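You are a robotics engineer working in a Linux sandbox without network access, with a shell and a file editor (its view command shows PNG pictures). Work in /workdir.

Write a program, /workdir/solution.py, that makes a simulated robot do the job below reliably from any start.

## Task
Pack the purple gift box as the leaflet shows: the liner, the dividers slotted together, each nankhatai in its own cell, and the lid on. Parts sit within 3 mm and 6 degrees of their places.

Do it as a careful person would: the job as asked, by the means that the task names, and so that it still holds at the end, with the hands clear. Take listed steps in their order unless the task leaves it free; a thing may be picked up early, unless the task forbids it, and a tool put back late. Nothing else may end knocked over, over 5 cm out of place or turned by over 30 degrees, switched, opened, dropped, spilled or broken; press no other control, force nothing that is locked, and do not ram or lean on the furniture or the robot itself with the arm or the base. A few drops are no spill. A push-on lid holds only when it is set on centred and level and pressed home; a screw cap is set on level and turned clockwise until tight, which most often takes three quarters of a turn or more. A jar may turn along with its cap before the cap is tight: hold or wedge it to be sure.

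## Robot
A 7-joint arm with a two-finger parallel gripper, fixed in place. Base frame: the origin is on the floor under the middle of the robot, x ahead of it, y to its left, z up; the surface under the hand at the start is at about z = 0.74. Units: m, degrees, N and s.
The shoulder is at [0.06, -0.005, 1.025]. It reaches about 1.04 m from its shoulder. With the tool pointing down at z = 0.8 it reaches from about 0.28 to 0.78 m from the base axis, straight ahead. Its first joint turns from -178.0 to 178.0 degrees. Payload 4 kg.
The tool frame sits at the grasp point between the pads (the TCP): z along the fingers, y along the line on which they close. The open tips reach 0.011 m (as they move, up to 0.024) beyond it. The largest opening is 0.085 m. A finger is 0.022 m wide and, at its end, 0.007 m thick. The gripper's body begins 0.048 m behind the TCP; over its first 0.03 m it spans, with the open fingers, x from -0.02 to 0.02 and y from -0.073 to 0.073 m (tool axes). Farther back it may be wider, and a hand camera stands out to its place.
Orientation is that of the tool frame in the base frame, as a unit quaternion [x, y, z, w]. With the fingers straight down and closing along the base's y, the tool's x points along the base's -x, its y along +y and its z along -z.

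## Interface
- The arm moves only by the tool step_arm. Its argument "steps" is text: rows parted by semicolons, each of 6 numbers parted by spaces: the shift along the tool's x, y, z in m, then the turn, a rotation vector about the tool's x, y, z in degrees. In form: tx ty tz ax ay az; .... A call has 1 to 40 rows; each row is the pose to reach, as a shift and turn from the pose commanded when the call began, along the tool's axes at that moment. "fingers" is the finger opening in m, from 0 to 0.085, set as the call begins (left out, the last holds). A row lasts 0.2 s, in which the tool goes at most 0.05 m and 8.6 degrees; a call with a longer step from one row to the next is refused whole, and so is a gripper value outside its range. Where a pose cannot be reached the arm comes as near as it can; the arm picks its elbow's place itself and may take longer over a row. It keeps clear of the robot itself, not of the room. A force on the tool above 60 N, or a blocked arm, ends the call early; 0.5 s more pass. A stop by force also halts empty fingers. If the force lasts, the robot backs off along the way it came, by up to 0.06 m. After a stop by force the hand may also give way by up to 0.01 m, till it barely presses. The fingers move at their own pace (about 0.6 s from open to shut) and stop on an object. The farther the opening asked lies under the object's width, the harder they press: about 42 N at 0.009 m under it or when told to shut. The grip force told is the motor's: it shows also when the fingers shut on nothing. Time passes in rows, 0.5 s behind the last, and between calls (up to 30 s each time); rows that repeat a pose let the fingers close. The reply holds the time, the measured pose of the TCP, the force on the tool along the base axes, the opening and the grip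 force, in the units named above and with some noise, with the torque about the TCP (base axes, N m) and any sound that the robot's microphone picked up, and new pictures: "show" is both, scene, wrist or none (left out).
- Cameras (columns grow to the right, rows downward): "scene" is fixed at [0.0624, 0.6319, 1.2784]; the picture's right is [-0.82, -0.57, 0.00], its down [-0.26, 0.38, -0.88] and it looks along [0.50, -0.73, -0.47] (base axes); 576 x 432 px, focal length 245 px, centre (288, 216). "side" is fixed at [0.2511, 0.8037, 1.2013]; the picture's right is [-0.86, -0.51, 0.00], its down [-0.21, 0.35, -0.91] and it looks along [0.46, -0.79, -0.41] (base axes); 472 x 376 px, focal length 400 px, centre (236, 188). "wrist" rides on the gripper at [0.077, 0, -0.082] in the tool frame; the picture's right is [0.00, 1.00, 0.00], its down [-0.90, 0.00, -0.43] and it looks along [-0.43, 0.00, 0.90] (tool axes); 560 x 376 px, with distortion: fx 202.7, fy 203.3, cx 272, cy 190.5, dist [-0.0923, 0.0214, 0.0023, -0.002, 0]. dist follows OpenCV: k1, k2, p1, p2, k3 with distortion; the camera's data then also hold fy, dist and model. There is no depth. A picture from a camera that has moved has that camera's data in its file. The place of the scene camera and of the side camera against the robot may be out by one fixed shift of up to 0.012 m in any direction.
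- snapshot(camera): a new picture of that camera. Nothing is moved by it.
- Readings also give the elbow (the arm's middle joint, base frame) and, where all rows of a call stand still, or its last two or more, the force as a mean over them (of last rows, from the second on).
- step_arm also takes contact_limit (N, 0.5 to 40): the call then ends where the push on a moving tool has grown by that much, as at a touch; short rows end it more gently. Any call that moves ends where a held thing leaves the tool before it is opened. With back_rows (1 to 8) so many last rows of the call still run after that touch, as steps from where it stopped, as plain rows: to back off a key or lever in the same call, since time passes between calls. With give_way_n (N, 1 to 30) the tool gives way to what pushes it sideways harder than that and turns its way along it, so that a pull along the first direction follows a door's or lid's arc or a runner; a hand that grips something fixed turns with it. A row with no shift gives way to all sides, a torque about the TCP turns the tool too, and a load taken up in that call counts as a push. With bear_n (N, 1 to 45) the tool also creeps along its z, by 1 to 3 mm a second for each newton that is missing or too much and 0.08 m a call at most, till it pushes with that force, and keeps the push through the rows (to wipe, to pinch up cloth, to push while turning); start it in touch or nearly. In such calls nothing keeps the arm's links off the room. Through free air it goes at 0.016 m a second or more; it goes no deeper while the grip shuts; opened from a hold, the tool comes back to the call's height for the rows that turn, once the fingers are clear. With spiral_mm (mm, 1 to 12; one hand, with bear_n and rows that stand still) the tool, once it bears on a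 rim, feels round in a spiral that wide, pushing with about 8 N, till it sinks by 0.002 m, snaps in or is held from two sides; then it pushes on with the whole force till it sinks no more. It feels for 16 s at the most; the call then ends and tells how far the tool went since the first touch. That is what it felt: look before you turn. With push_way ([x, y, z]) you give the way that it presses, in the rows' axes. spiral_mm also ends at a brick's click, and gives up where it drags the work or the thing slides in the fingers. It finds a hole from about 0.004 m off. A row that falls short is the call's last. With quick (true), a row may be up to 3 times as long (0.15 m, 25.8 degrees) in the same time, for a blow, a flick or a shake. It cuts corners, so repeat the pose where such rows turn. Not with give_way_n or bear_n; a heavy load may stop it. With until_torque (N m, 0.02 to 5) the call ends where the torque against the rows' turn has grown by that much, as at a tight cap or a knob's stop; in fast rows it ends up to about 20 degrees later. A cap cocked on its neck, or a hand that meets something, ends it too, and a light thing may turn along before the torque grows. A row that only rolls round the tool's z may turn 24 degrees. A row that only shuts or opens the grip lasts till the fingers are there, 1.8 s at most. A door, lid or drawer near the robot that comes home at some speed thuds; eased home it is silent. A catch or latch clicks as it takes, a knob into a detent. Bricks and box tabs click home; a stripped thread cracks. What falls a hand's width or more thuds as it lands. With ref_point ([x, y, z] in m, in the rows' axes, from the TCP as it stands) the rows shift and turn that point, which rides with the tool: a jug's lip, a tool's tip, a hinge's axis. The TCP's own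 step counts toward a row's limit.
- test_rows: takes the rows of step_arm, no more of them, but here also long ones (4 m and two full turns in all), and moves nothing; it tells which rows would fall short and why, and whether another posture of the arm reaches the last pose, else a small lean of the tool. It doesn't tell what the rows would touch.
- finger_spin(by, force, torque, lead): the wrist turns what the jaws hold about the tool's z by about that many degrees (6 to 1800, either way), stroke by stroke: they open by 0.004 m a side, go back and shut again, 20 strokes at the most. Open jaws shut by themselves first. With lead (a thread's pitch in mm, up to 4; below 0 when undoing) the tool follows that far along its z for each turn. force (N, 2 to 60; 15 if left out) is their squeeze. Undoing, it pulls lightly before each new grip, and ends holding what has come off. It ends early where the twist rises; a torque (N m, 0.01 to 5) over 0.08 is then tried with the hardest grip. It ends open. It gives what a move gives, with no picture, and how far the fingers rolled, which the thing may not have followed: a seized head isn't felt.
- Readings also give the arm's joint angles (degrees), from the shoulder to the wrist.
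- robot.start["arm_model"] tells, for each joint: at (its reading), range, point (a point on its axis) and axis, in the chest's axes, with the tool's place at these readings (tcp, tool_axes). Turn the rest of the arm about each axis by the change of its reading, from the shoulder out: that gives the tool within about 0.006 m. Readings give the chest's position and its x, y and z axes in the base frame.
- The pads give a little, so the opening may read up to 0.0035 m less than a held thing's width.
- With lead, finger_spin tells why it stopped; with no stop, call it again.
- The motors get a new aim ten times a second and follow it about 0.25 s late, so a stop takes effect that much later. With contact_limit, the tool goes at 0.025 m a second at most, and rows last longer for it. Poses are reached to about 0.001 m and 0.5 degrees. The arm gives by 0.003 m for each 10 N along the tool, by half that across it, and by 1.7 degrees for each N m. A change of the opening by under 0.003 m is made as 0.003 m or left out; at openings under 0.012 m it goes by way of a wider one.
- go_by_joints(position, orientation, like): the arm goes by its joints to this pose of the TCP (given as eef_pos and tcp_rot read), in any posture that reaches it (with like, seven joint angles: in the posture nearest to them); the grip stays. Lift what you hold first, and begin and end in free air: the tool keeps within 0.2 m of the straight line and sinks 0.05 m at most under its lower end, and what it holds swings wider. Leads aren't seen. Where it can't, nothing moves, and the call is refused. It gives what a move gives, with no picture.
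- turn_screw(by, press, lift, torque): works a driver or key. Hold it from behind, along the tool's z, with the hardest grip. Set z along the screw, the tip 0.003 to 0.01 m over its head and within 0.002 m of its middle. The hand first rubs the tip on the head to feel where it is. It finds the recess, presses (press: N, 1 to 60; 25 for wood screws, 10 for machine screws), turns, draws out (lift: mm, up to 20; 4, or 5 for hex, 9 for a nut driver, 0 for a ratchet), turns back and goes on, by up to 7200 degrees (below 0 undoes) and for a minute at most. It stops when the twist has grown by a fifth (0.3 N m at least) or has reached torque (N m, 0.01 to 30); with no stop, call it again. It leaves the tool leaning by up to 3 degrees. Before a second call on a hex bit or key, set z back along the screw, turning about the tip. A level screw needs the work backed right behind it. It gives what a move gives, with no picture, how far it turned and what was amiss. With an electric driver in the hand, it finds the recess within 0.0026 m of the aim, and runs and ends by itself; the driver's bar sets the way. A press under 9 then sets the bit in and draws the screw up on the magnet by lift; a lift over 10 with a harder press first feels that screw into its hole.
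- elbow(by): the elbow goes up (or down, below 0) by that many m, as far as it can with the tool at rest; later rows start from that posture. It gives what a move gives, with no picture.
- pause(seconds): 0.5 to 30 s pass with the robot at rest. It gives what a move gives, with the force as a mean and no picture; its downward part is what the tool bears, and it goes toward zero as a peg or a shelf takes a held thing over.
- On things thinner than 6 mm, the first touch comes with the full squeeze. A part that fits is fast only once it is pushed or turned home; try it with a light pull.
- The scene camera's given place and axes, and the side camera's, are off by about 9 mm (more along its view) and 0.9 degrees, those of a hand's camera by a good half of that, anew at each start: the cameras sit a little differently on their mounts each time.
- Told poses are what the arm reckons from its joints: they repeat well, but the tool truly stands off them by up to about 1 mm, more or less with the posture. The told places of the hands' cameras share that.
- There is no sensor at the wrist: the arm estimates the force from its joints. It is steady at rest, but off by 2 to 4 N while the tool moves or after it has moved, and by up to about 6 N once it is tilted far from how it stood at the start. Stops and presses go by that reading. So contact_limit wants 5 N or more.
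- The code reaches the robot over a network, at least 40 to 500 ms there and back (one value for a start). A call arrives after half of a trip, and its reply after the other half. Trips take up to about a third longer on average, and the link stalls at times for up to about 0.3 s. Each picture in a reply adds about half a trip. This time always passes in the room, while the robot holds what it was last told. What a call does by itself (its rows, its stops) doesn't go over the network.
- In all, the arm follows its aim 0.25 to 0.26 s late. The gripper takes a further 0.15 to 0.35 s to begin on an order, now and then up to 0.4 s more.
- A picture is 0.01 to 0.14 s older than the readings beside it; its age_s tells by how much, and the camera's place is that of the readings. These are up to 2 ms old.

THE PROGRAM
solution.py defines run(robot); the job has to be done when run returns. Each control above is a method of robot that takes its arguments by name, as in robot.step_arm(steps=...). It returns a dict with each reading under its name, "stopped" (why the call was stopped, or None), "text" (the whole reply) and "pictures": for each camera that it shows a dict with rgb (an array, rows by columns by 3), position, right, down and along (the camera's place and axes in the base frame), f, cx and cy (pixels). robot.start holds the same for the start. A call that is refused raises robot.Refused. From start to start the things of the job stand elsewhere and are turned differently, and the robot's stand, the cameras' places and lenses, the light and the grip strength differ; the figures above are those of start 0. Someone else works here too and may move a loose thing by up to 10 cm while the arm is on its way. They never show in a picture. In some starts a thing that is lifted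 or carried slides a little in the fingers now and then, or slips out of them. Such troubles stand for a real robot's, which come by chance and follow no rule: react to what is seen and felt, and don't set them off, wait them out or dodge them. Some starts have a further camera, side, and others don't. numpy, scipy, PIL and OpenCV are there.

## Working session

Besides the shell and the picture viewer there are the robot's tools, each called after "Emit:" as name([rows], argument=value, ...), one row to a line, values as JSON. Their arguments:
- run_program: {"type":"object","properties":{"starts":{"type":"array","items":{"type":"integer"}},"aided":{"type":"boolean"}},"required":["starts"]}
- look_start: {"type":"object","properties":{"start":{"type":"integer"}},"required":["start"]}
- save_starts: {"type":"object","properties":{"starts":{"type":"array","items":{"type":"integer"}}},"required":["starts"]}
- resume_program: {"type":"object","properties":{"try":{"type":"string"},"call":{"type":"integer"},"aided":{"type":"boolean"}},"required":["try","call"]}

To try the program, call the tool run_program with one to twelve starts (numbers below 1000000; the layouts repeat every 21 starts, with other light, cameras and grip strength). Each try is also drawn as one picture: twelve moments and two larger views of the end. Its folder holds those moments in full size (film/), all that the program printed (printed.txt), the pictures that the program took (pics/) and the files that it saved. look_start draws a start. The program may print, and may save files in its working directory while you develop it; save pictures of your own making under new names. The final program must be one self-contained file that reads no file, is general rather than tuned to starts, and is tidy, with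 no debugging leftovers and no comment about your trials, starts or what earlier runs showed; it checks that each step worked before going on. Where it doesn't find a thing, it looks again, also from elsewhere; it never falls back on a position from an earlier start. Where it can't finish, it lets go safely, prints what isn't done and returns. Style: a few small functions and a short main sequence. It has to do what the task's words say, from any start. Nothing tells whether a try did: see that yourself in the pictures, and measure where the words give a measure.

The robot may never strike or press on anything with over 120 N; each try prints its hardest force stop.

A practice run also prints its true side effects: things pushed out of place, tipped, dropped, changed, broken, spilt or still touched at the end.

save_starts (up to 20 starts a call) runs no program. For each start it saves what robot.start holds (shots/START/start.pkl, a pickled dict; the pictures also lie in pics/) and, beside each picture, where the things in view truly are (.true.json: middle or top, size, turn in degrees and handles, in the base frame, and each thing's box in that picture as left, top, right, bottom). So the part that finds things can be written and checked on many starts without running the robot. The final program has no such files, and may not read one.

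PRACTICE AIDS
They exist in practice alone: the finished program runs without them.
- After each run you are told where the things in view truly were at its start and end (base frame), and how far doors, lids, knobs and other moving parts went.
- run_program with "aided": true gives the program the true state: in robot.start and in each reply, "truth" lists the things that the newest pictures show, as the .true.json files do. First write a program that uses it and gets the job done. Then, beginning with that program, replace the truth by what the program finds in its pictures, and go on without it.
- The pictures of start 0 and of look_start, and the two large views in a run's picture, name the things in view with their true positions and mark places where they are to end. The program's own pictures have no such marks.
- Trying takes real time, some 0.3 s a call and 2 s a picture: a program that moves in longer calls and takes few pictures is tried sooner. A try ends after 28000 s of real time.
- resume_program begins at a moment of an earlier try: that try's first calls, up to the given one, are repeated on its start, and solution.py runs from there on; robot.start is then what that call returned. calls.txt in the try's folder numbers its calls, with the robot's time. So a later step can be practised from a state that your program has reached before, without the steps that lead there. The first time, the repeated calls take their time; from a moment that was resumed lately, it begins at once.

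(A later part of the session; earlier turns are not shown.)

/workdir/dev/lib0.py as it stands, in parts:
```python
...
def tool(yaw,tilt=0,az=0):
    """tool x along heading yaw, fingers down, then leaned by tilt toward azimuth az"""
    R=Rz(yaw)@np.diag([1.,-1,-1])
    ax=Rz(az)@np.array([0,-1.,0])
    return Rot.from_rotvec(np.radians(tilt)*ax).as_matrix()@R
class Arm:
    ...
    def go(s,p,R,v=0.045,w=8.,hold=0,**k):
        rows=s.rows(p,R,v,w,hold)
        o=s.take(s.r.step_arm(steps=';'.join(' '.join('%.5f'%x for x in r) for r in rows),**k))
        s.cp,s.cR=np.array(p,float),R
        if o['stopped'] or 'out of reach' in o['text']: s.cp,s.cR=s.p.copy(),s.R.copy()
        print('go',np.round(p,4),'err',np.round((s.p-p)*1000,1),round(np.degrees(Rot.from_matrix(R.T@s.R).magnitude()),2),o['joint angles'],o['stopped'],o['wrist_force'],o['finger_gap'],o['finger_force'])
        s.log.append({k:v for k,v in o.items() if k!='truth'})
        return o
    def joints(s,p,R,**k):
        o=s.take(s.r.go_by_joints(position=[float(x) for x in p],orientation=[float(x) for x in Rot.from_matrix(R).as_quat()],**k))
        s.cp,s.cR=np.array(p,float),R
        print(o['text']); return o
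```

View /workdir/v/a.png

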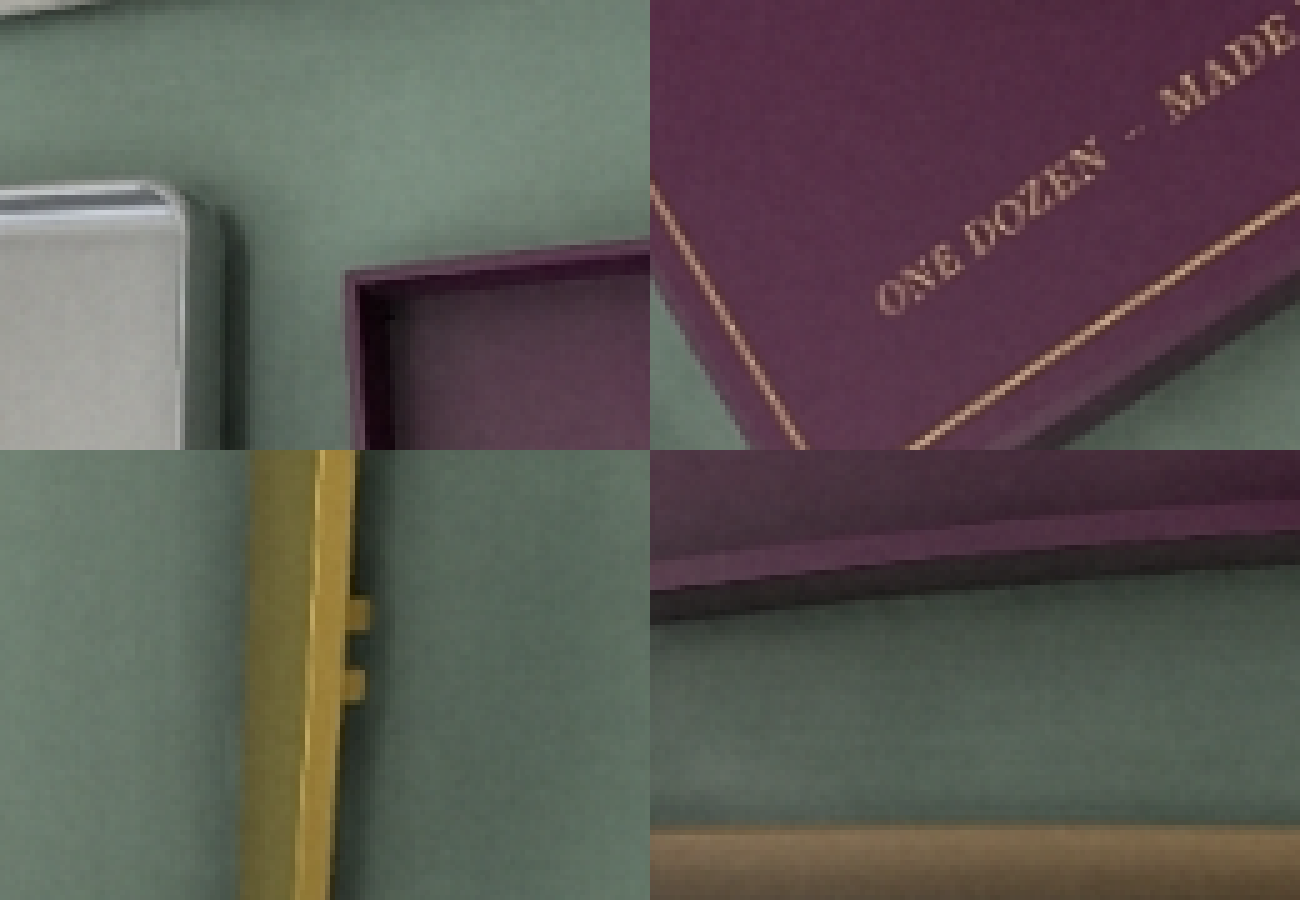

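```bash
cd /workdir; cat > dev/ba0.py <<'E'
import pickle,numpy as np,cv2,sys
from scipy.spatial.transform import Rotation as Rot
from scipy.optimize import least_squares
from scipy.ndimage import gaussian_filter1d,map_coordinates
np.set_printoptions(precision=3,suppress=True,linewidth=150)
def Rz(d): return Rot.from_euler('z',d,degrees=True).as_matrix()
MR=Rot.from_euler('zxy',[90,0,-25.5],degrees=True).as_matrix(); MP=np.array([0.077,0,-0.0817])
pics,g=pickle.load(open('runs/003_start0/data.pkl','rb'))
pics=[p for p in pics if p[0]=='cal']
def proj(p,c,C,X,k=None):
    d=(X-c)@C; x,y=d[...,0]/d[...,2],d[...,1]/d[...,2]; k1,k2,p1,p2,_=p['dist']; r=x*x+y*y; s=1+k1*r+k2*r*r
    f=1 if k is None else 1+k
    return np.stack([p['cx']+f*p['f']*(x*s+2*p1*x*y+p2*(r+2*x*x)),p['cy']+f*p['fy']*(y*s+p1*(r+2*y*y)+2*p2*x*y)],-1)
def cam(i,he,mode):
    n,p,pos,q,gap,j=pics[i]; C=Rot.from_matrix(np.c_[p['right'],p['down'],p['along']]).as_matrix(); c=p['position']
    c2=np.array(pos)+C@MR.T@MP
    c=c+mode*(c2-c)
    return c+C@he[:3]*1e-3, C@Rot.from_rotvec(he[3:6],degrees=True).as_matrix()
def rect(L,W,z,step=0.004):
    P=[];T=[];N=[]
    for n,t,a,b in [((1,0),(0,1),L,W),((-1,0),(0,1),L,W),((0,1),(1,0),W,L),((0,-1),(1,0),W,L)]:
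        for s in np.arange(-b/2+0.008,b/2-0.007,step):
            P.append([n[0]*a/2+t[0]*s,n[1]*a/2+t[1]*s,z]);T.append([*t,0]);N.append([*n,0])
    return np.array(P),np.array(T,float),np.array(N,float)
def mask(p):
    m=(p['rgb'].max(2)<60)&(np.ptp(p['rgb'].astype(int),axis=2)<14); m[:215]=0
    m=cv2.morphologyEx(m.astype('u1'),cv2.MORPH_OPEN,np.ones((5,5)))
    return cv2.dilate(m,np.ones((25,25)))
M=[mask(p[1]) for p in pics]
# edges: part, size idx, z, channel, polarity (rising outward = +1), visibility rule
S0=dict(box=[0.728,-0.001,-85.],liner=[0.55,-0.29,-87.])
def edges(D):
    return [('box',0.22,0.168,0.756,(0,1,0),1,'in'),('box',0.22,0.168,0.740,(-1,1,-0.),1,'out'),('box',0.215,0.163,0.756,(1,0,1),1,'in'),
     ('liner',0.213,0.161,0.764,(1,0,-0.5),-1,'in'),('liner',0.213,0.161,0.764,(1,0,-0.5),-1,'out'),('liner',0.208,0.156,0.764,(1,0,-0.5),1,'in'),('liner',0.208,0.156,0.764,(1,0,-0.5),1,'out'),('liner',0.213,0.161,0.740,(1,0,-1),-1,'out')]
E=edges(0)
def world(x,k,P,N):
    o=0 if E[k][0]=='box' else 3
    return (P+N*x[12+k]*1e-3+[0,0,x[20]*1e-3])@Rz(S0[E[k][0]][2]+x[8+o]).T+[S0[E[k][0]][0]+x[6+o]*1e-3,S0[E[k][0]][1]+x[7+o]*1e-3,0]
def measure(x,mode,w):
    obs=[]
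    for i,pp in enumerate(pics):
        p=pp[1]; c,C=cam(i,x,mode)
        for k,(part,L,W,z,ch,pol,vis) in enumerate(E):
            P,T,N=rect(L,W,z); X=world(x,k,P,N); R=Rz(S0[part][2]); Tw,Nw=T@R.T,N@R.T
            face=((c-X)*Nw).sum(1); ok=((face>0.015) if vis=='out' else (face<-0.015))&(((X-c)@C[:,2])>0.03)
            uv=proj(p,c,C,X,x[21]/100); t=proj(p,c,C,X+Tw*1e-4,x[21]/100)-uv; t/=np.linalg.norm(t,axis=1)[:,None]; n=t[:,::-1]*[1,-1]
            dn=((proj(p,c,C,X+Nw*1e-3,x[21]/100)-uv)*n).sum(1); n*=np.sign(dn)[:,None]
            ok&=(uv[:,0]>8)&(uv[:,0]<552)&(uv[:,1]>8)&(uv[:,1]<368)
            if part=='liner' and z>0.75 or k==2: ok&=abs(dn)>0.8
            ok[ok]&=M[i][uv[ok,1].astype(int),uv[ok,0].astype(int)]==0
            if not ok.any(): continue
            uv,t,n,P,N=uv[ok],t[ok],n[ok],P[ok],N[ok]
            s=np.arange(-w-2,w+2.01,0.25); img=p['rgb'].astype(float)@np.array(ch)
            G=uv[:,None,None]+s[None,:,None,None]*n[:,None,None]+np.arange(-2,2.1,1)[None,None,:,None]*t[:,None,None]
            pr=map_coordinates(img,[G[...,1],G[...,0]],order=1).mean(2)
            d=pol*gaussian_filter1d(pr,2,axis=1,order=1)[:,7:-7]; s=s[7:-7]
            j=d[:,1:-1].argmax(1)+1; r=np.arange(len(j)); a,b,cc=d[r,j-1],d[r,j],d[r,j+1]
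            good=(b>1.5)&(b>=a)&(b>=cc); off=s[j]+0.25*0.5*(a-cc)/(a-2*b+cc-1e-9)
            obs.append((i,k,P[good],N[good],(uv+off[:,None]*n)[good],n[good]))
    return obs
def res(x,obs,mode):
    cams=[cam(i,x,mode) for i in range(len(pics))]
    return [((proj(pics[i][1],*cams[i],world(x,k,P,N),x[21]/100)-q)*n).sum(1) for i,k,P,N,q,n in obs]
for mode in (0,1,-1):
    x=np.zeros(22)
    for w in (12,6,3,2,1.5):
        obs=measure(x,mode,w); pw=np.r_[np.ones(12)*0.01,np.ones(8)*(100 if w>3 else 0.1),0.1,1000]
        x=least_squares(lambda x:np.r_[np.concatenate(res(x,obs,mode)),x*pw],x,loss='soft_l1',f_scale=0.3).x
    r=res(x,obs,mode); a=np.concatenate(r)
    print('mode',mode,'n',len(a),'rms',a.std(),'med',np.median(abs(a)));print(' he',x[:6],'poses',x[6:12],'\n edge offs',x[12:20],'dz',x[20:])
    print(' per view',np.array([np.concatenate([rr for rr,o in zip(r,obs) if o[0]==i]).std() for i in range(len(pics))]))
E
time python3 dev/ba0.py
```

```text
mode 0 n 2755 rms 0.6250942697420219 med 0.2187784693772928
 he [-1.772 -1.812  4.969  0.222  0.082  0.257] poses [ 1.57  -0.629 -0.477  0.14   0.797 -0.196] 
 edge offs [-1.611  0.201 -1.576 -0.534  0.16  -1.042 -0.685 -0.285] dz [ 0.416 -0.   ]
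 per view [0.169 0.538 0.723 0.842 0.216 0.809 0.696 0.652 0.175 0.101 0.623 0.628]
mode 1 n 2738 rms 0.5954858136785263 med 0.15869807600559788
 he [-1.817 -1.397  4.599  0.277  0.086  0.279] poses [ 1.393 -1.437 -0.478 -0.289  0.148 -0.249] 
 edge offs [-1.455  0.253 -1.677 -0.197 -0.13  -0.711 -0.898 -0.488] dz [0.52 0.  ]
 per view [0.139 0.537 0.788 0.782 0.169 0.64  0.735 0.673 0.308 0.094 0.154 0.344]
mode -1 n 2707 rms 0.5936986624260663 med 0.2969932784935743
 he [-1.874 -2.217  4.764  0.153  0.116  0.21 ] poses [ 1.321  0.774 -0.46   0.64   1.29  -0.134] 
 edge offs [-2.425 -0.129 -0.993 -0.975  0.541 -1.466 -0.348  0.134] dz [ 1.033 -0.   ]
 per view [0.305 0.565 0.563 0.706 0.422 0.786 0.459 0.731 0.46  0.103 0.522 0.442]
real	0m13.837s
user	0m25.216s
sys	0m0.124s
```

```bash
cd /workdir; sed -i "s/('box',0.22,0.168,0.756,(0,1,0),1,'in')/('box',0.22,0.168,0.756,(-0.6,1,-0.4),1,'in')/; s/('box',0.22,0.168,0.740,(-1,1,-0.),1,'out')/('box',0.22,0.168,0.740,(0,1,0),1,'out')/; s/for mode in (0,1,-1)/for mode in (0,1)/; s/loss='soft_l1',f_scale=0.3/loss='cauchy',f_scale=max(0.2,w\/8)/; s/100 if w>3 else 0.1/100 if w>2 else 0.1/; s/(12,6,3,2,1.5)/(12,8,5,3,2,1.5,1.5)/" dev/ba0.py; cat >> dev/ba0.py <<'E'
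    print(' per edge',np.array([np.concatenate([rr for rr,o in zip(r,obs) if o[1]==i]).std() for i in range(len(E))]))
ims=[]
for i in (2,3,5,8):
    im=cv2.resize(pics[i][1]['rgb'][:,:,::-1],None,fx=1.6,fy=1.6)
    for rr,o in zip(r,obs):
        if o[0]==i:
            for e,q,n in zip(rr,o[4],o[5]):
                a=(q+0.5)*1.6; cv2.line(im,tuple(a.astype(int)),tuple((a+n*e*20).astype(int)),(0,0,255) if o[1] in(1,7) else (255,255,0),1)
    ims.append(im)
cv2.imwrite('v/a.png',np.vstack([np.hstack(ims[:2]),np.hstack(ims[2:])]))
E
python3 dev/ba0.py
```

```text
mode 0 n 2988 rms 0.19140971400280293 med 0.10141078158675451
 he [-1.994 -1.721  5.181  0.265  0.106  0.245] poses [ 0.347  0.595 -0.451  0.263  0.861 -0.2  ] 
 edge offs [-0.201  0.219 -0.668 -0.502  0.128 -1.003 -0.743 -0.298] dz [ 0.181 -0.   ]
 per view [0.094 0.118 0.14  0.102 0.204 0.159 0.161 0.183 0.224 0.107 0.321 0.381]
 per edge [0.201 0.197 0.214 0.109 0.145 0.129 0.154 0.189]
mode 1 n 2996 rms 0.16283815155724213 med 0.09347474762022465
 he [-1.964 -1.3    4.812  0.304  0.106  0.286] poses [-0.031 -0.135 -0.48  -0.209  0.256 -0.257] 
 edge offs [-0.101 -0.061 -0.576 -0.22  -0.171 -0.72  -0.944 -0.52 ] dz [ 0.424 -0.   ]
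 per view [0.103 0.086 0.167 0.117 0.114 0.13  0.163 0.119 0.205 0.136 0.176 0.308]
 per edge [0.143 0.214 0.164 0.08  0.194 0.136 0.095 0.193]
```

View /workdir/v/a.png

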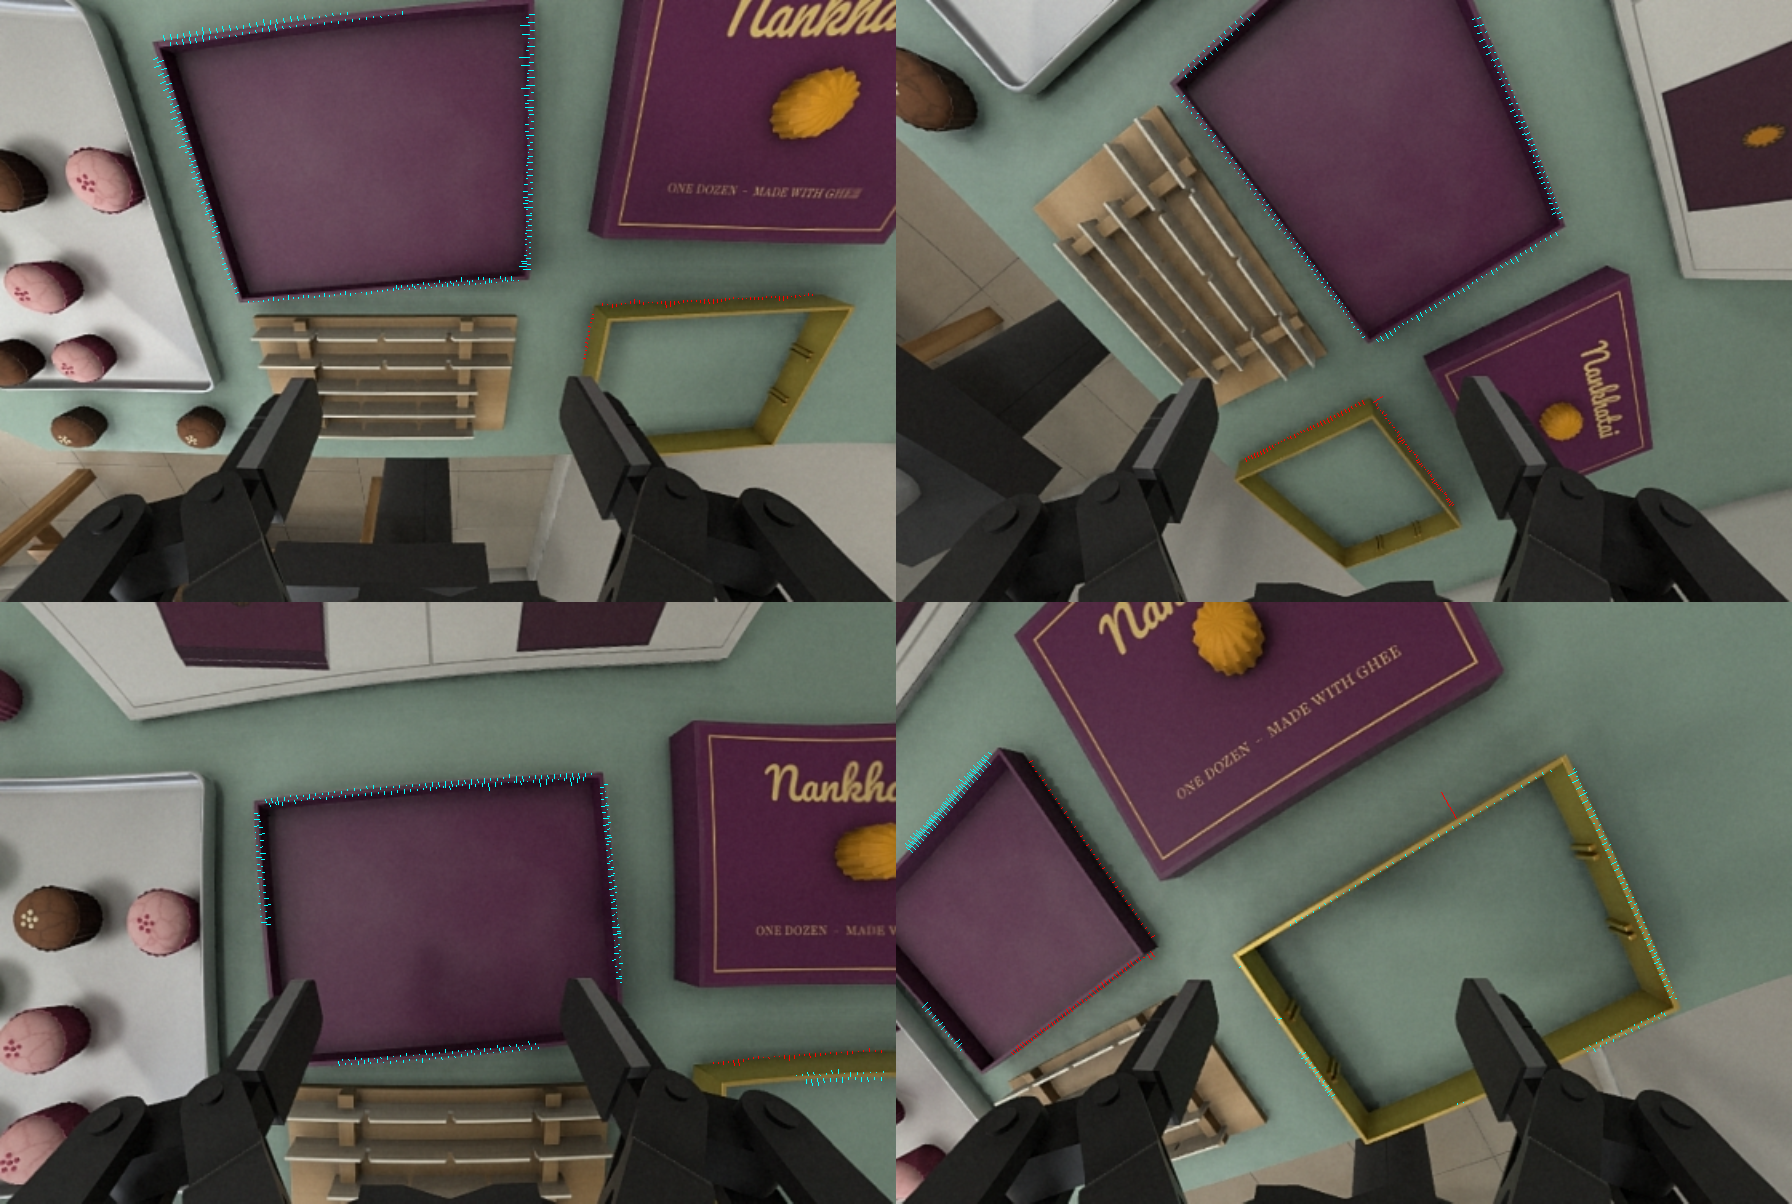

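```bash
cd /workdir; sed -i "s/^        print('go'.*$/        pass/; s/print(o\['text'\]); return o/return o/" dev/lib0.py; cat dev/lib0.py > solution.py; cat >> solution.py <<'E'
def run(robot):
    a=Arm(robot); S=np.array([0.06,0,0]); pics=[]
    B=[t for t in robot.start['truth'] if t['name']=='gift box'][0]
    def shot(n,p,R):
        o=a.go(p,R,hold=1,show='wrist')
        pics.append((n,o['pictures']['wrist'],o['eef_pos'],o['tcp_rot'],o['finger_gap'],o['joint angles']))
    pol=lambda az,r,z:S+Rz(az)@[r,0,z]
    a.joints(pol(85,0.55,1.05),tool(85,33,85),like=[-85,20,0,90,0,40,0])
    for az in (85,45,5,-35): shot('survey',pol(az,0.55,1.05),tool(az,33,az))
    c=np.array(B['centre'])-S; az=np.degrees(np.arctan2(c[1],c[0])); r=np.hypot(*c[:2])
    at=lambda dr,dt,z:S+Rz(az)@[r+dr,dt,z]
    shot('cal',at(-0.08,0,0.89),tool(az-100))
    shot('cal',at(-0.03,-0.04,0.88),tool(az-45,25,az-60))
    shot('cal',at(-0.01,0,0.86),tool(az,30,az))
    shot('cal',at(-0.07,0,0.89),tool(az))
    shot('cal',at(-0.03,0.04,0.88),tool(az+45,25,az+60))
    shot('cal',at(-0.08,0,0.89),tool(az+100))
    fa=B['yaw']+90
    shot('leaf',np.array(B['centre'])*[1,1,0]+Rz(fa)@[0.09,0,0.97],tool(fa,55,fa))
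    log=[]
    if abs(B['centre'][0]-0.728)<0.001 or abs(B['centre'][0]-0.742)<0.001:
        p=at(-0.05,0,0.85); R=tool(az-90); a.go(p+[0,0,0.03],R)
        for name,dp,dy in [('y',[0,2e-4,0],0),('x',[2e-4,0,0],0),('yaw',[0,0,0],0.1),('yz',[0,2e-4,-2e-3],0.1)]:
            for k in [0,1,2,3,4,5,6,5,4,3,2,1,0]:
                q=p+np.array([dp[0]*k,dp[1]*k,0]); p=p+[0,0,dp[2]]
                o=a.go(q,Rz(dy*k)@R,hold=1); log.append((name,k,(a.p-p)*1e3,Rot.from_matrix(a.R@R.T).as_rotvec(degrees=True)))
    pickle.dump((pics,robot.start['truth'],log),open('data.pkl','wb'))
E
```

```text
(no output)
```

Emit:
run_program(starts=[21,22,23,24,25,26,27,28,29,30], aided=true)

```text
start 21: the program ran to its end; ended at 95 s after 65 calls; force stops 0; side effects: none; picture: runs/004_start21/film.png
truly, at the start (base frame, m): gift box middle [0.728, -0.001, 0.748], turned -85.0 degrees; gold liner middle [0.55, -0.29, 0.752], turned -87.0 degrees; long divider middle [0.608, -0.007, 0.755], turned -90.0 degrees; long divider middle [0.582, -0.007, 0.755], turned -90.0 degrees; short divider middle [0.556, -0.007, 0.755], turned -90.0 degrees; short divider middle [0.53, -0.006, 0.755], turned -90.0 degrees; short divider middle [0.504, -0.006, 0.755], turned -90.0 degrees; pistachio nankhatai middle [0.98, 0.367, 0.754], turned 56.0 degrees; pistachio nankhatai middle [0.677, 0.327, 0.758], turned 120.0 degrees; pistachio nankhatai middle [0.761, 0.335, 0.758], turned -176.0 degrees; pistachio nankhatai middle [0.639, 0.432, 0.754], turned -171.0 degrees; rose nankhatai middle [0.584, 0.26, 0.758], turned -90.0 degrees; rose nankhatai middle [0.652, 0.26, 0.758], turned -90.0 degrees; rose nankhatai middle [0.728, 0.173, 0.758], turned -35.0 degrees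; rose nankhatai middle [0.889, 0.313, 0.754], turned -59.0 degrees; cocoa nankhatai middle [0.58, 0.334, 0.758], turned 20.0 degrees
truly, at the end (base frame, m): gift box middle [0.728, -0.001, 0.748], turned -85.0 degrees; gold liner middle [0.55, -0.29, 0.752], turned -87.0 degrees; long divider middle [0.608, -0.007, 0.755], turned -90.0 degrees; long divider middle [0.582, -0.007, 0.755], turned -90.0 degrees; short divider middle [0.556, -0.007, 0.755], turned -90.0 degrees; short divider middle [0.53, -0.006, 0.755], turned -90.0 degrees; short divider middle [0.504, -0.006, 0.755], turned -90.0 degrees; pistachio nankhatai middle [0.98, 0.367, 0.754], turned 56.0 degrees; pistachio nankhatai middle [0.677, 0.327, 0.758], turned 120.0 degrees; pistachio nankhatai middle [0.761, 0.335, 0.758], turned -176.0 degrees; pistachio nankhatai middle [0.639, 0.432, 0.754], turned -171.0 degrees; rose nankhatai middle [0.584, 0.26, 0.758], turned -90.0 degrees; rose nankhatai middle [0.652, 0.26, 0.758], turned -90.0 degrees; rose nankhatai middle [0.728, 0.173, 0.758], turned -35.0 degrees; rose nankhatai middle [0.889, 0.313, 0.754], turned -59.0 degrees; cocoa nankhatai middle [0.58, 0.334, 0.758], turned 20.0 degrees

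start 22: the program ran to its end; ended at 125 s after 65 calls; force stops 0; side effects: none; picture: runs/004_start22/film.png
truly, at the start (base frame, m): gift box middle [0.742, -0.01, 0.748], turned -81.0 degrees; gold liner middle [0.576, -0.283, 0.752], turned -89.0 degrees; long divider middle [0.606, 0.002, 0.755], turned -90.0 degrees; long divider middle [0.58, 0.002, 0.755], turned -90.0 degrees; short divider middle [0.554, 0.002, 0.755], turned -90.0 degrees; short divider middle [0.528, 0.002, 0.755], turned -90.0 degrees; short divider middle [0.502, 0.002, 0.755], turned -90.0 degrees; pistachio nankhatai middle [0.588, 0.302, 0.758], turned 26.0 degrees; pistachio nankhatai middle [0.652, 0.33, 0.758], turned -90.0 degrees; pistachio nankhatai middle [0.635, 0.454, 0.754], turned -15.0 degrees; pistachio nankhatai middle [0.783, 0.317, 0.758], turned 29.0 degrees; rose nankhatai middle [0.488, 0.28, 0.754], turned 90.0 degrees; rose nankhatai middle [0.652, 0.26, 0.758], turned -90.0 degrees; rose nankhatai middle [0.756, 0.245, 0.758], turned -3.0 degrees; rose nankhatai middle [0.562, 0.402, 0.754], turned 148.0 degrees; cocoa nankhatai middle [0.509, 0.189, 0.754], turned 163.0 degrees
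truly, at the end (base frame, m): gift box middle [0.742, -0.01, 0.748], turned -81.0 degrees; gold liner middle [0.576, -0.283, 0.752], turned -89.0 degrees; long divider middle [0.606, 0.002, 0.755], turned -90.0 degrees; long divider middle [0.58, 0.002, 0.755], turned -90.0 degrees; short divider middle [0.554, 0.002, 0.755], turned -90.0 degrees; short divider middle [0.528, 0.002, 0.755], turned -90.0 degrees; short divider middle [0.502, 0.002, 0.755], turned -90.0 degrees; pistachio nankhatai middle [0.588, 0.302, 0.758], turned 26.0 degrees; pistachio nankhatai middle [0.652, 0.33, 0.758], turned -90.0 degrees; pistachio nankhatai middle [0.635, 0.454, 0.754], turned -15.0 degrees; pistachio nankhatai middle [0.783, 0.317, 0.758], turned 29.0 degrees; rose nankhatai middle [0.488, 0.28, 0.754], turned 90.0 degrees; rose nankhatai middle [0.652, 0.26, 0.758], turned -90.0 degrees; rose nankhatai middle [0.756, 0.245, 0.758], turned -3.0 degrees; rose nankhatai middle [0.562, 0.402, 0.754], turned 148.0 degrees; cocoa nankhatai middle [0.509, 0.189, 0.754], turned 163.0 degrees

start 23: the program ran to its end; ended at 37 s after 12 calls; force stops 0; side effects: none; picture: runs/004_start23/film.png
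truly, at the start (base frame, m): gift box middle [0.634, 0.21, 0.748], turned -47.0 degrees; gold liner middle [0.724, -0.12, 0.752], turned -41.0 degrees; long divider middle [0.517, 0.126, 0.755], turned -46.0 degrees; long divider middle [0.498, 0.108, 0.755], turned -46.0 degrees; short divider middle [0.479, 0.09, 0.755], turned -46.0 degrees; short divider middle [0.461, 0.072, 0.755], turned -46.0 degrees; short divider middle [0.442, 0.053, 0.755], turned -46.0 degrees; pistachio nankhatai middle [0.243, 0.466, 0.754], turned -84.0 degrees; pistachio nankhatai middle [0.499, 0.525, 0.754], turned -54.0 degrees; pistachio nankhatai middle [0.28, 0.311, 0.758], turned 81.0 degrees; pistachio nankhatai middle [0.546, 0.369, 0.758], turned -10.0 degrees; rose nankhatai middle [0.335, 0.279, 0.758], turned -45.0 degrees; rose nankhatai middle [0.383, 0.327, 0.758], turned -45.0 degrees; rose nankhatai middle [0.473, 0.415, 0.758], turned -170.0 degrees; rose nankhatai middle [0.356, 0.397, 0.758], turned 3.0 degrees; cocoa nankhatai middle [0.26, 0.21, 0.754], turned -155.0 degrees
truly, at the end (base frame, m): gift box middle [0.634, 0.21, 0.748], turned -47.0 degrees; gold liner middle [0.724, -0.12, 0.752], turned -41.0 degrees; long divider middle [0.517, 0.126, 0.755], turned -46.0 degrees; long divider middle [0.498, 0.108, 0.755], turned -46.0 degrees; short divider middle [0.479, 0.09, 0.755], turned -46.0 degrees; short divider middle [0.461, 0.072, 0.755], turned -46.0 degrees; short divider middle [0.442, 0.053, 0.755], turned -46.0 degrees; pistachio nankhatai middle [0.243, 0.466, 0.754], turned -84.0 degrees; pistachio nankhatai middle [0.499, 0.525, 0.754], turned -54.0 degrees; pistachio nankhatai middle [0.28, 0.311, 0.758], turned 81.0 degrees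; pistachio nankhatai middle [0.546, 0.369, 0.758], turned -10.0 degrees; rose nankhatai middle [0.335, 0.279, 0.758], turned -45.0 degrees; rose nankhatai middle [0.383, 0.327, 0.758], turned -45.0 degrees; rose nankhatai middle [0.473, 0.415, 0.758], turned -170.0 degrees; rose nankhatai middle [0.356, 0.397, 0.758], turned 3.0 degrees; cocoa nankhatai middle [0.26, 0.21, 0.754], turned -155.0 degrees

start 24: the program ran to its end; ended at 35 s after 12 calls; force stops 0; side effects: none; picture: runs/004_start24/film.png
truly, at the start (base frame, m): gift box middle [0.745, -0.102, 0.748], turned -89.0 degrees; gold liner middle [0.579, -0.353, 0.752], turned -86.0 degrees; long divider middle [0.603, -0.113, 0.755], turned -92.0 degrees; long divider middle [0.577, -0.112, 0.755], turned -92.0 degrees; short divider middle [0.551, -0.112, 0.755], turned -92.0 degrees; short divider middle [0.525, -0.111, 0.755], turned -92.0 degrees; short divider middle [0.499, -0.11, 0.755], turned -92.0 degrees; pistachio nankhatai middle [0.492, 0.069, 0.754], turned -171.0 degrees; pistachio nankhatai middle [0.672, 0.222, 0.758], turned -177.0 degrees; pistachio nankhatai middle [0.58, 0.339, 0.754], turned -95.0 degrees; pistachio nankhatai middle [0.976, 0.25, 0.754], turned -68.0 degrees; rose nankhatai middle [0.674, 0.379, 0.754], turned -37.0 degrees; rose nankhatai middle [0.652, 0.16, 0.758], turned -90.0 degrees; rose nankhatai middle [0.72, 0.099, 0.758], turned -74.0 degrees; rose nankhatai middle [0.788, 0.16, 0.758], turned -90.0 degrees; cocoa nankhatai middle [0.501, 0.136, 0.754], turned 177.0 degrees
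truly, at the end (base frame, m): gift box middle [0.745, -0.102, 0.748], turned -89.0 degrees; gold liner middle [0.579, -0.353, 0.752], turned -86.0 degrees; long divider middle [0.603, -0.113, 0.755], turned -92.0 degrees; long divider middle [0.577, -0.112, 0.755], turned -92.0 degrees; short divider middle [0.551, -0.112, 0.755], turned -92.0 degrees; short divider middle [0.525, -0.111, 0.755], turned -92.0 degrees; short divider middle [0.499, -0.11, 0.755], turned -92.0 degrees; pistachio nankhatai middle [0.492, 0.069, 0.754], turned -171.0 degrees; pistachio nankhatai middle [0.672, 0.222, 0.758], turned -177.0 degrees; pistachio nankhatai middle [0.58, 0.339, 0.754], turned -95.0 degrees; pistachio nankhatai middle [0.976, 0.25, 0.754], turned -68.0 degrees; rose nankhatai middle [0.674, 0.379, 0.754], turned -37.0 degrees; rose nankhatai middle [0.652, 0.16, 0.758], turned -90.0 degrees; rose nankhatai middle [0.72, 0.099, 0.758], turned -74.0 degrees; rose nankhatai middle [0.788, 0.16, 0.758], turned -90.0 degrees; cocoa nankhatai middle [0.501, 0.136, 0.754], turned 177.0 degrees

start 25: the program ran to its end; ended at 37 s after 12 calls; force stops 0; side effects: none; picture: runs/004_start25/film.png
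truly, at the start (base frame, m): gift box middle [0.647, -0.092, 0.748], turned -95.0 degrees; gold liner middle [0.455, -0.398, 0.752], turned -88.0 degrees; long divider middle [0.503, -0.093, 0.755], turned -89.0 degrees; long divider middle [0.477, -0.093, 0.755], turned -89.0 degrees; short divider middle [0.451, -0.093, 0.755], turned -89.0 degrees; short divider middle [0.425, -0.094, 0.755], turned -89.0 degrees; short divider middle [0.399, -0.094, 0.755], turned -89.0 degrees; pistachio nankhatai middle [0.388, 0.09, 0.754], turned -96.0 degrees; pistachio nankhatai middle [0.491, 0.192, 0.758], turned -67.0 degrees; pistachio nankhatai middle [0.474, 0.292, 0.754], turned -31.0 degrees; pistachio nankhatai middle [0.675, 0.237, 0.758], turned -76.0 degrees; rose nankhatai middle [0.415, 0.194, 0.754], turned 169.0 degrees; rose nankhatai middle [0.552, 0.16, 0.758], turned -90.0 degrees; rose nankhatai middle [0.54, 0.36, 0.754], turned 99.0 degrees; rose nankhatai middle [0.877, 0.29, 0.754], turned -49.0 degrees; cocoa nankhatai middle [0.48, 0.11, 0.758], turned -4.0 degrees
truly, at the end (base frame, m): gift box middle [0.647, -0.092, 0.748], turned -95.0 degrees; gold liner middle [0.455, -0.398, 0.752], turned -88.0 degrees; long divider middle [0.503, -0.093, 0.755], turned -89.0 degrees; long divider middle [0.477, -0.093, 0.755], turned -89.0 degrees; short divider middle [0.451, -0.093, 0.755], turned -89.0 degrees; short divider middle [0.425, -0.094, 0.755], turned -89.0 degrees; short divider middle [0.399, -0.094, 0.755], turned -89.0 degrees; pistachio nankhatai middle [0.388, 0.09, 0.754], turned -96.0 degrees; pistachio nankhatai middle [0.491, 0.192, 0.758], turned -67.0 degrees; pistachio nankhatai middle [0.474, 0.292, 0.754], turned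 -31.0 degrees; pistachio nankhatai middle [0.675, 0.237, 0.758], turned -76.0 degrees; rose nankhatai middle [0.415, 0.194, 0.754], turned 169.0 degrees; rose nankhatai middle [0.552, 0.16, 0.758], turned -90.0 degrees; rose nankhatai middle [0.54, 0.36, 0.754], turned 99.0 degrees; rose nankhatai middle [0.877, 0.29, 0.754], turned -49.0 degrees; cocoa nankhatai middle [0.48, 0.11, 0.758], turned -4.0 degrees

start 26: the program ran to its end; ended at 40 s after 12 calls; force stops 0; side effects: none; picture: runs/004_start26/film.png
truly, at the start (base frame, m): gift box middle [0.702, -0.114, 0.748], turned -86.0 degrees; gold liner middle [0.507, -0.356, 0.752], turned -86.0 degrees; long divider middle [0.556, -0.098, 0.755], turned -90.0 degrees; long divider middle [0.53, -0.098, 0.755], turned -90.0 degrees; short divider middle [0.504, -0.098, 0.755], turned -90.0 degrees; short divider middle [0.478, -0.098, 0.755], turned -90.0 degrees; short divider middle [0.452, -0.098, 0.755], turned -90.0 degrees; pistachio nankhatai middle [0.434, 0.166, 0.754], turned -154.0 degrees; pistachio nankhatai middle [0.606, 0.072, 0.758], turned 66.0 degrees; pistachio nankhatai middle [0.644, 0.227, 0.758], turned -114.0 degrees; pistachio nankhatai middle [0.748, 0.108, 0.758], turned 71.0 degrees; rose nankhatai middle [0.917, 0.191, 0.754], turned -18.0 degrees; rose nankhatai middle [0.602, 0.16, 0.758], turned -90.0 degrees; rose nankhatai middle [0.53, 0.222, 0.758], turned 71.0 degrees; rose nankhatai middle [0.436, 0.08, 0.754], turned 88.0 degrees; cocoa nankhatai middle [0.534, 0.09, 0.758], turned -90.0 degrees
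truly, at the end (base frame, m): gift box middle [0.702, -0.114, 0.748], turned -86.0 degrees; gold liner middle [0.507, -0.356, 0.752], turned -86.0 degrees; long divider middle [0.556, -0.098, 0.755], turned -90.0 degrees; long divider middle [0.53, -0.098, 0.755], turned -90.0 degrees; short divider middle [0.504, -0.098, 0.755], turned -90.0 degrees; short divider middle [0.478, -0.098, 0.755], turned -90.0 degrees; short divider middle [0.452, -0.098, 0.755], turned -90.0 degrees; pistachio nankhatai middle [0.434, 0.166, 0.754], turned -154.0 degrees; pistachio nankhatai middle [0.606, 0.072, 0.758], turned 66.0 degrees; pistachio nankhatai middle [0.644, 0.227, 0.758], turned -114.0 degrees; pistachio nankhatai middle [0.748, 0.108, 0.758], turned 71.0 degrees; rose nankhatai middle [0.917, 0.191, 0.754], turned -18.0 degrees; rose nankhatai middle [0.602, 0.16, 0.758], turned -90.0 degrees; rose nankhatai middle [0.53, 0.222, 0.758], turned 71.0 degrees; rose nankhatai middle [0.436, 0.08, 0.754], turned 88.0 degrees; cocoa nankhatai middle [0.534, 0.09, 0.758], turned -90.0 degrees

start 27: the program ran to its end; ended at 37 s after 12 calls; force stops 0; side effects: none; picture: runs/004_start27/film.png
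truly, at the start (base frame, m): gift box middle [0.689, -0.064, 0.748], turned -100.0 degrees; gold liner middle [0.52, -0.328, 0.752], turned -82.0 degrees; long divider middle [0.554, -0.031, 0.755], turned -89.0 degrees; long divider middle [0.528, -0.032, 0.755], turned -89.0 degrees; short divider middle [0.502, -0.032, 0.755], turned -89.0 degrees; short divider middle [0.476, -0.033, 0.755], turned -89.0 degrees; short divider middle [0.45, -0.033, 0.755], turned -89.0 degrees; pistachio nankhatai middle [0.596, 0.42, 0.754], turned 90.0 degrees; pistachio nankhatai middle [0.43, 0.189, 0.754], turned -116.0 degrees; pistachio nankhatai middle [0.635, 0.275, 0.758], turned 71.0 degrees; pistachio nankhatai middle [0.926, 0.267, 0.754], turned 113.0 degrees; rose nankhatai middle [0.52, 0.172, 0.758], turned 6.0 degrees; rose nankhatai middle [0.602, 0.21, 0.758], turned -90.0 degrees; rose nankhatai middle [0.67, 0.21, 0.758], turned -90.0 degrees; rose nankhatai middle [0.456, 0.323, 0.754], turned -133.0 degrees; cocoa nankhatai middle [0.74, 0.251, 0.758], turned 12.0 degrees
truly, at the end (base frame, m): gift box middle [0.689, -0.064, 0.748], turned -100.0 degrees; gold liner middle [0.52, -0.328, 0.752], turned -82.0 degrees; long divider middle [0.554, -0.031, 0.755], turned -89.0 degrees; long divider middle [0.528, -0.032, 0.755], turned -89.0 degrees; short divider middle [0.502, -0.032, 0.755], turned -89.0 degrees; short divider middle [0.476, -0.033, 0.755], turned -89.0 degrees; short divider middle [0.45, -0.033, 0.755], turned -89.0 degrees; pistachio nankhatai middle [0.596, 0.42, 0.754], turned 90.0 degrees; pistachio nankhatai middle [0.43, 0.189, 0.754], turned -116.0 degrees; pistachio nankhatai middle [0.635, 0.275, 0.758], turned 71.0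 degrees; pistachio nankhatai middle [0.926, 0.267, 0.754], turned 113.0 degrees; rose nankhatai middle [0.52, 0.172, 0.758], turned 6.0 degrees; rose nankhatai middle [0.602, 0.21, 0.758], turned -90.0 degrees; rose nankhatai middle [0.67, 0.21, 0.758], turned -90.0 degrees; rose nankhatai middle [0.456, 0.323, 0.754], turned -133.0 degrees; cocoa nankhatai middle [0.74, 0.251, 0.758], turned 12.0 degrees

start 28: the program ran to its end; ended at 38 s after 12 calls; force stops 0; side effects: none; picture: runs/004_start28/film.png
truly, at the start (base frame, m): gift box middle [0.632, -0.064, 0.748], turned -92.0 degrees; gold liner middle [0.483, -0.337, 0.752], turned -94.0 degrees; long divider middle [0.509, -0.068, 0.755], turned -87.0 degrees; long divider middle [0.483, -0.07, 0.755], turned -87.0 degrees; short divider middle [0.457, -0.071, 0.755], turned -87.0 degrees; short divider middle [0.431, -0.072, 0.755], turned -87.0 degrees; short divider middle [0.405, -0.074, 0.755], turned -87.0 degrees; pistachio nankhatai middle [0.545, 0.369, 0.754], turned -90.0 degrees; pistachio nankhatai middle [0.614, 0.28, 0.758], turned -179.0 degrees; pistachio nankhatai middle [0.892, 0.351, 0.754], turned -147.0 degrees; pistachio nankhatai middle [0.564, 0.466, 0.754], turned -132.0 degrees; rose nankhatai middle [0.389, 0.285, 0.754], turned -50.0 degrees; rose nankhatai middle [0.552, 0.21, 0.758], turned -90.0 degrees; rose nankhatai middle [0.49, 0.219, 0.758], turned 177.0 degrees; rose nankhatai middle [0.679, 0.234, 0.758], turned 28.0 degrees; cocoa nankhatai middle [0.494, 0.147, 0.758], turned -96.0 degrees
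truly, at the end (base frame, m): gift box middle [0.632, -0.064, 0.748], turned -92.0 degrees; gold liner middle [0.483, -0.337, 0.752], turned -94.0 degrees; long divider middle [0.509, -0.068, 0.755], turned -87.0 degrees; long divider middle [0.483, -0.07, 0.755], turned -87.0 degrees; short divider middle [0.457, -0.071, 0.755], turned -87.0 degrees; short divider middle [0.431, -0.072, 0.755], turned -87.0 degrees; short divider middle [0.405, -0.074, 0.755], turned -87.0 degrees; pistachio nankhatai middle [0.545, 0.369, 0.754], turned -90.0 degrees; pistachio nankhatai middle [0.614, 0.28, 0.758], turned -179.0 degrees; pistachio nankhatai middle [0.892, 0.351, 0.754], turned -147.0 degrees; pistachio nankhatai middle [0.564, 0.466, 0.754], turned -132.0 degrees; rose nankhatai middle [0.389, 0.285, 0.754], turned -50.0 degrees; rose nankhatai middle [0.552, 0.21, 0.758], turned -90.0 degrees; rose nankhatai middle [0.49, 0.219, 0.758], turned 177.0 degrees; rose nankhatai middle [0.679, 0.234, 0.758], turned 28.0 degrees; cocoa nankhatai middle [0.494, 0.147, 0.758], turned -96.0 degrees

start 29: the program ran to its end; ended at 35 s after 12 calls; force stops 0; side effects: none; picture: runs/004_start29/film.png
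truly, at the start (base frame, m): gift box middle [0.69, -0.154, 0.748], turned -83.0 degrees; gold liner middle [0.512, -0.448, 0.752], turned -87.0 degrees; long divider middle [0.552, -0.144, 0.755], turned -87.0 degrees; long divider middle [0.526, -0.145, 0.755], turned -87.0 degrees; short divider middle [0.5, -0.147, 0.755], turned -87.0 degrees; short divider middle [0.475, -0.148, 0.755], turned -87.0 degrees; short divider middle [0.449, -0.15, 0.755], turned -87.0 degrees; pistachio nankhatai middle [0.534, 0.18, 0.758], turned -90.0 degrees; pistachio nankhatai middle [0.618, 0.322, 0.754], turned 177.0 degrees; pistachio nankhatai middle [0.555, 0.032, 0.758], turned -41.0 degrees; pistachio nankhatai middle [0.738, 0.18, 0.758], turned -90.0 degrees; rose nankhatai middle [0.448, 0.012, 0.754], turned -72.0 degrees; rose nankhatai middle [0.602, 0.11, 0.758], turned -90.0 degrees; rose nankhatai middle [0.908, 0.255, 0.754], turned 3.0 degrees; rose nankhatai middle [0.669, 0.186, 0.758], turned 51.0 degrees; cocoa nankhatai middle [0.54, 0.29, 0.754], turned -19.0 degrees
truly, at the end (base frame, m): gift box middle [0.69, -0.154, 0.748], turned -83.0 degrees; gold liner middle [0.512, -0.448, 0.752], turned -87.0 degrees; long divider middle [0.552, -0.144, 0.755], turned -87.0 degrees; long divider middle [0.526, -0.145, 0.755], turned -87.0 degrees; short divider middle [0.5, -0.147, 0.755], turned -87.0 degrees; short divider middle [0.475, -0.148, 0.755], turned -87.0 degrees; short divider middle [0.449, -0.15, 0.755], turned -87.0 degrees; pistachio nankhatai middle [0.534, 0.18, 0.758], turned -90.0 degrees; pistachio nankhatai middle [0.618, 0.322, 0.754], turned 177.0 degrees; pistachio nankhatai middle [0.555, 0.032, 0.758], turned -41.0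 degrees; pistachio nankhatai middle [0.738, 0.18, 0.758], turned -90.0 degrees; rose nankhatai middle [0.448, 0.012, 0.754], turned -72.0 degrees; rose nankhatai middle [0.602, 0.11, 0.758], turned -90.0 degrees; rose nankhatai middle [0.908, 0.255, 0.754], turned 3.0 degrees; rose nankhatai middle [0.669, 0.186, 0.758], turned 51.0 degrees; cocoa nankhatai middle [0.54, 0.29, 0.754], turned -19.0 degrees

start 30: the program ran to its end; ended at 36 s after 12 calls; force stops 0; side effects: none; picture: runs/004_start30/film.png
truly, at the start (base frame, m): gift box middle [0.621, 0.487, 0.748], turned 3.0 degrees; gold liner middle [0.869, 0.323, 0.752], turned 5.0 degrees; long divider middle [0.613, 0.353, 0.755], turned -5.0 degrees; long divider middle [0.61, 0.327, 0.755], turned -5.0 degrees; short divider middle [0.608, 0.301, 0.755], turned -5.0 degrees; short divider middle [0.606, 0.275, 0.755], turned -5.0 degrees; short divider middle [0.604, 0.249, 0.755], turned -5.0 degrees; pistachio nankhatai middle [0.245, 0.252, 0.754], turned -133.0 degrees; pistachio nankhatai middle [0.23, 0.673, 0.754], turned 73.0 degrees; pistachio nankhatai middle [0.312, 0.268, 0.754], turned -179.0 degrees; pistachio nankhatai middle [0.064, 0.417, 0.754], turned -168.0 degrees; rose nankhatai middle [0.34, 0.334, 0.758], turned 0.0 degrees; rose nankhatai middle [0.34, 0.402, 0.758], turned 0.0 degrees; rose nankhatai middle [0.41, 0.475, 0.758], turned 136.0 degrees; rose nankhatai middle [0.186, 0.426, 0.754], turned 94.0 degrees; cocoa nankhatai middle [0.26, 0.495, 0.758], turned 70.0 degrees
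truly, at the end (base frame, m): gift box middle [0.621, 0.487, 0.748], turned 3.0 degrees; gold liner middle [0.869, 0.323, 0.752], turned 5.0 degrees; long divider middle [0.613, 0.353, 0.755], turned -5.0 degrees; long divider middle [0.61, 0.327, 0.755], turned -5.0 degrees; short divider middle [0.608, 0.301, 0.755], turned -5.0 degrees; short divider middle [0.606, 0.275, 0.755], turned -5.0 degrees; short divider middle [0.604, 0.249, 0.755], turned -5.0 degrees; pistachio nankhatai middle [0.245, 0.252, 0.754], turned -133.0 degrees; pistachio nankhatai middle [0.23, 0.673, 0.754], turned 73.0 degrees; pistachio nankhatai middle [0.312, 0.268, 0.754], turned -179.0 degrees; pistachio nankhatai middle [0.064, 0.417, 0.754], turned -168.0 degrees; rose nankhatai middle [0.34, 0.334, 0.758], turned 0.0 degrees; rose nankhatai middle [0.34, 0.402, 0.758], turned 0.0 degrees; rose nankhatai middle [0.41, 0.475, 0.758], turned 136.0 degrees; rose nankhatai middle [0.186, 0.426, 0.754], turned 94.0 degrees; cocoa nankhatai middle [0.26, 0.495, 0.758], turned 70.0 degrees
```

```bash
cd /workdir; python3 - <<'E'
import pickle,cv2,numpy as np
np.set_printoptions(precision=2,suppress=True,linewidth=170)
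for s in (21,22):
    pics,tr,log=pickle.load(open(f'runs/004_start{s}/data.pkl','rb'))
    for name in ('y','x','yaw','yz'):
        L=[l for l in log if l[0]==name]
        if name in('y','yz'): print(s,name,'y  ',np.array([l[2][1] for l in L]))
        if name in('x','yz'): print(s,name,'x  ',np.array([l[2][0] for l in L]))
        if name in('yaw','yz'): print(s,name,'yaw',np.array([l[3][2] for l in L]))
ims=[]
for s in range(21,31):
    pics,tr,log=pickle.load(open(f'runs/004_start{s}/data.pkl','rb'))
    ims.append(pics[-1][1]['rgb'][5:225,150:410,::-1])
cv2.imwrite('v/a.png',cv2.resize(np.vstack([np.hstack(ims[:5]),np.hstack(ims[5:])]),None,fx=1.4,fy=1.4,interpolation=cv2.INTER_CUBIC))
ims=[]
for s in (21,30):
    pics,tr,log=pickle.load(open(f'runs/004_start{s}/data.pkl','rb'))
    ims.append(np.hstack([p[1]['rgb'][:,:,::-1] for p in pics[:4]]))
cv2.imwrite('v/b.png',cv2.resize(np.vstack(ims),None,fx=.8,fy=.8,interpolation=cv2.INTER_AREA))
E
```

```text
21 y y   [0.13 0.13 0.13 0.13 0.13 1.53 1.53 1.53 1.53 0.53 0.43 0.13 0.13]
21 x x   [-0.2 -0.2 -0.2 -0.2  0.4  1.1  1.1  1.1  1.1  1.1  0.4 -0.2 -0.2]
21 yaw yaw [-0.08 -0.08 -0.08 -0.08  0.49  0.49  0.49  0.49  0.49  0.49  0.49 -0.08 -0.08]
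21 yz y   [ 0.13  0.13  0.03 -0.07  0.93  0.73  0.53  0.53  0.63  0.53  0.53  0.63  0.13]
21 yz x   [-0.2 -0.3 -0.1 -0.  -0.7 -0.5 -0.1 -0.2 -0.3 -0.4  0.1 -0.1 -0.7]
21 yz yaw [-0.08 -0.08 -0.08  0.49  0.49  0.49  0.49  0.49  0.49  0.49  0.49 -0.08 -0.08]
22 y y   [ 0.07  0.07  0.07  0.07  0.07  0.87  0.97  0.97  0.87  0.97 -0.03 -0.03 -0.03]
22 x x   [-0.31 -0.31 -0.31  0.49  0.49  0.89  0.89  0.89  0.89  0.89  0.89  0.89 -0.61]
22 yaw yaw [0.03 0.03 0.03 0.03 0.03 0.52 0.52 0.52 0.52 0.52 0.03 0.03 0.03]
22 yz y   [-0.33  0.47  0.87  0.87  0.67  0.77  0.67  0.57  0.87  0.37  0.67  0.67 -0.03]
22 yz x   [-0.71  0.19 -0.01  0.29  0.09  0.19 -0.11  0.19 -0.01 -0.01 -0.01  0.19 -0.61]
22 yz yaw [0.03 0.03 0.03 0.03 0.03 0.52 0.52 0.52 0.52 0.52 0.03 0.03 0.03]
```

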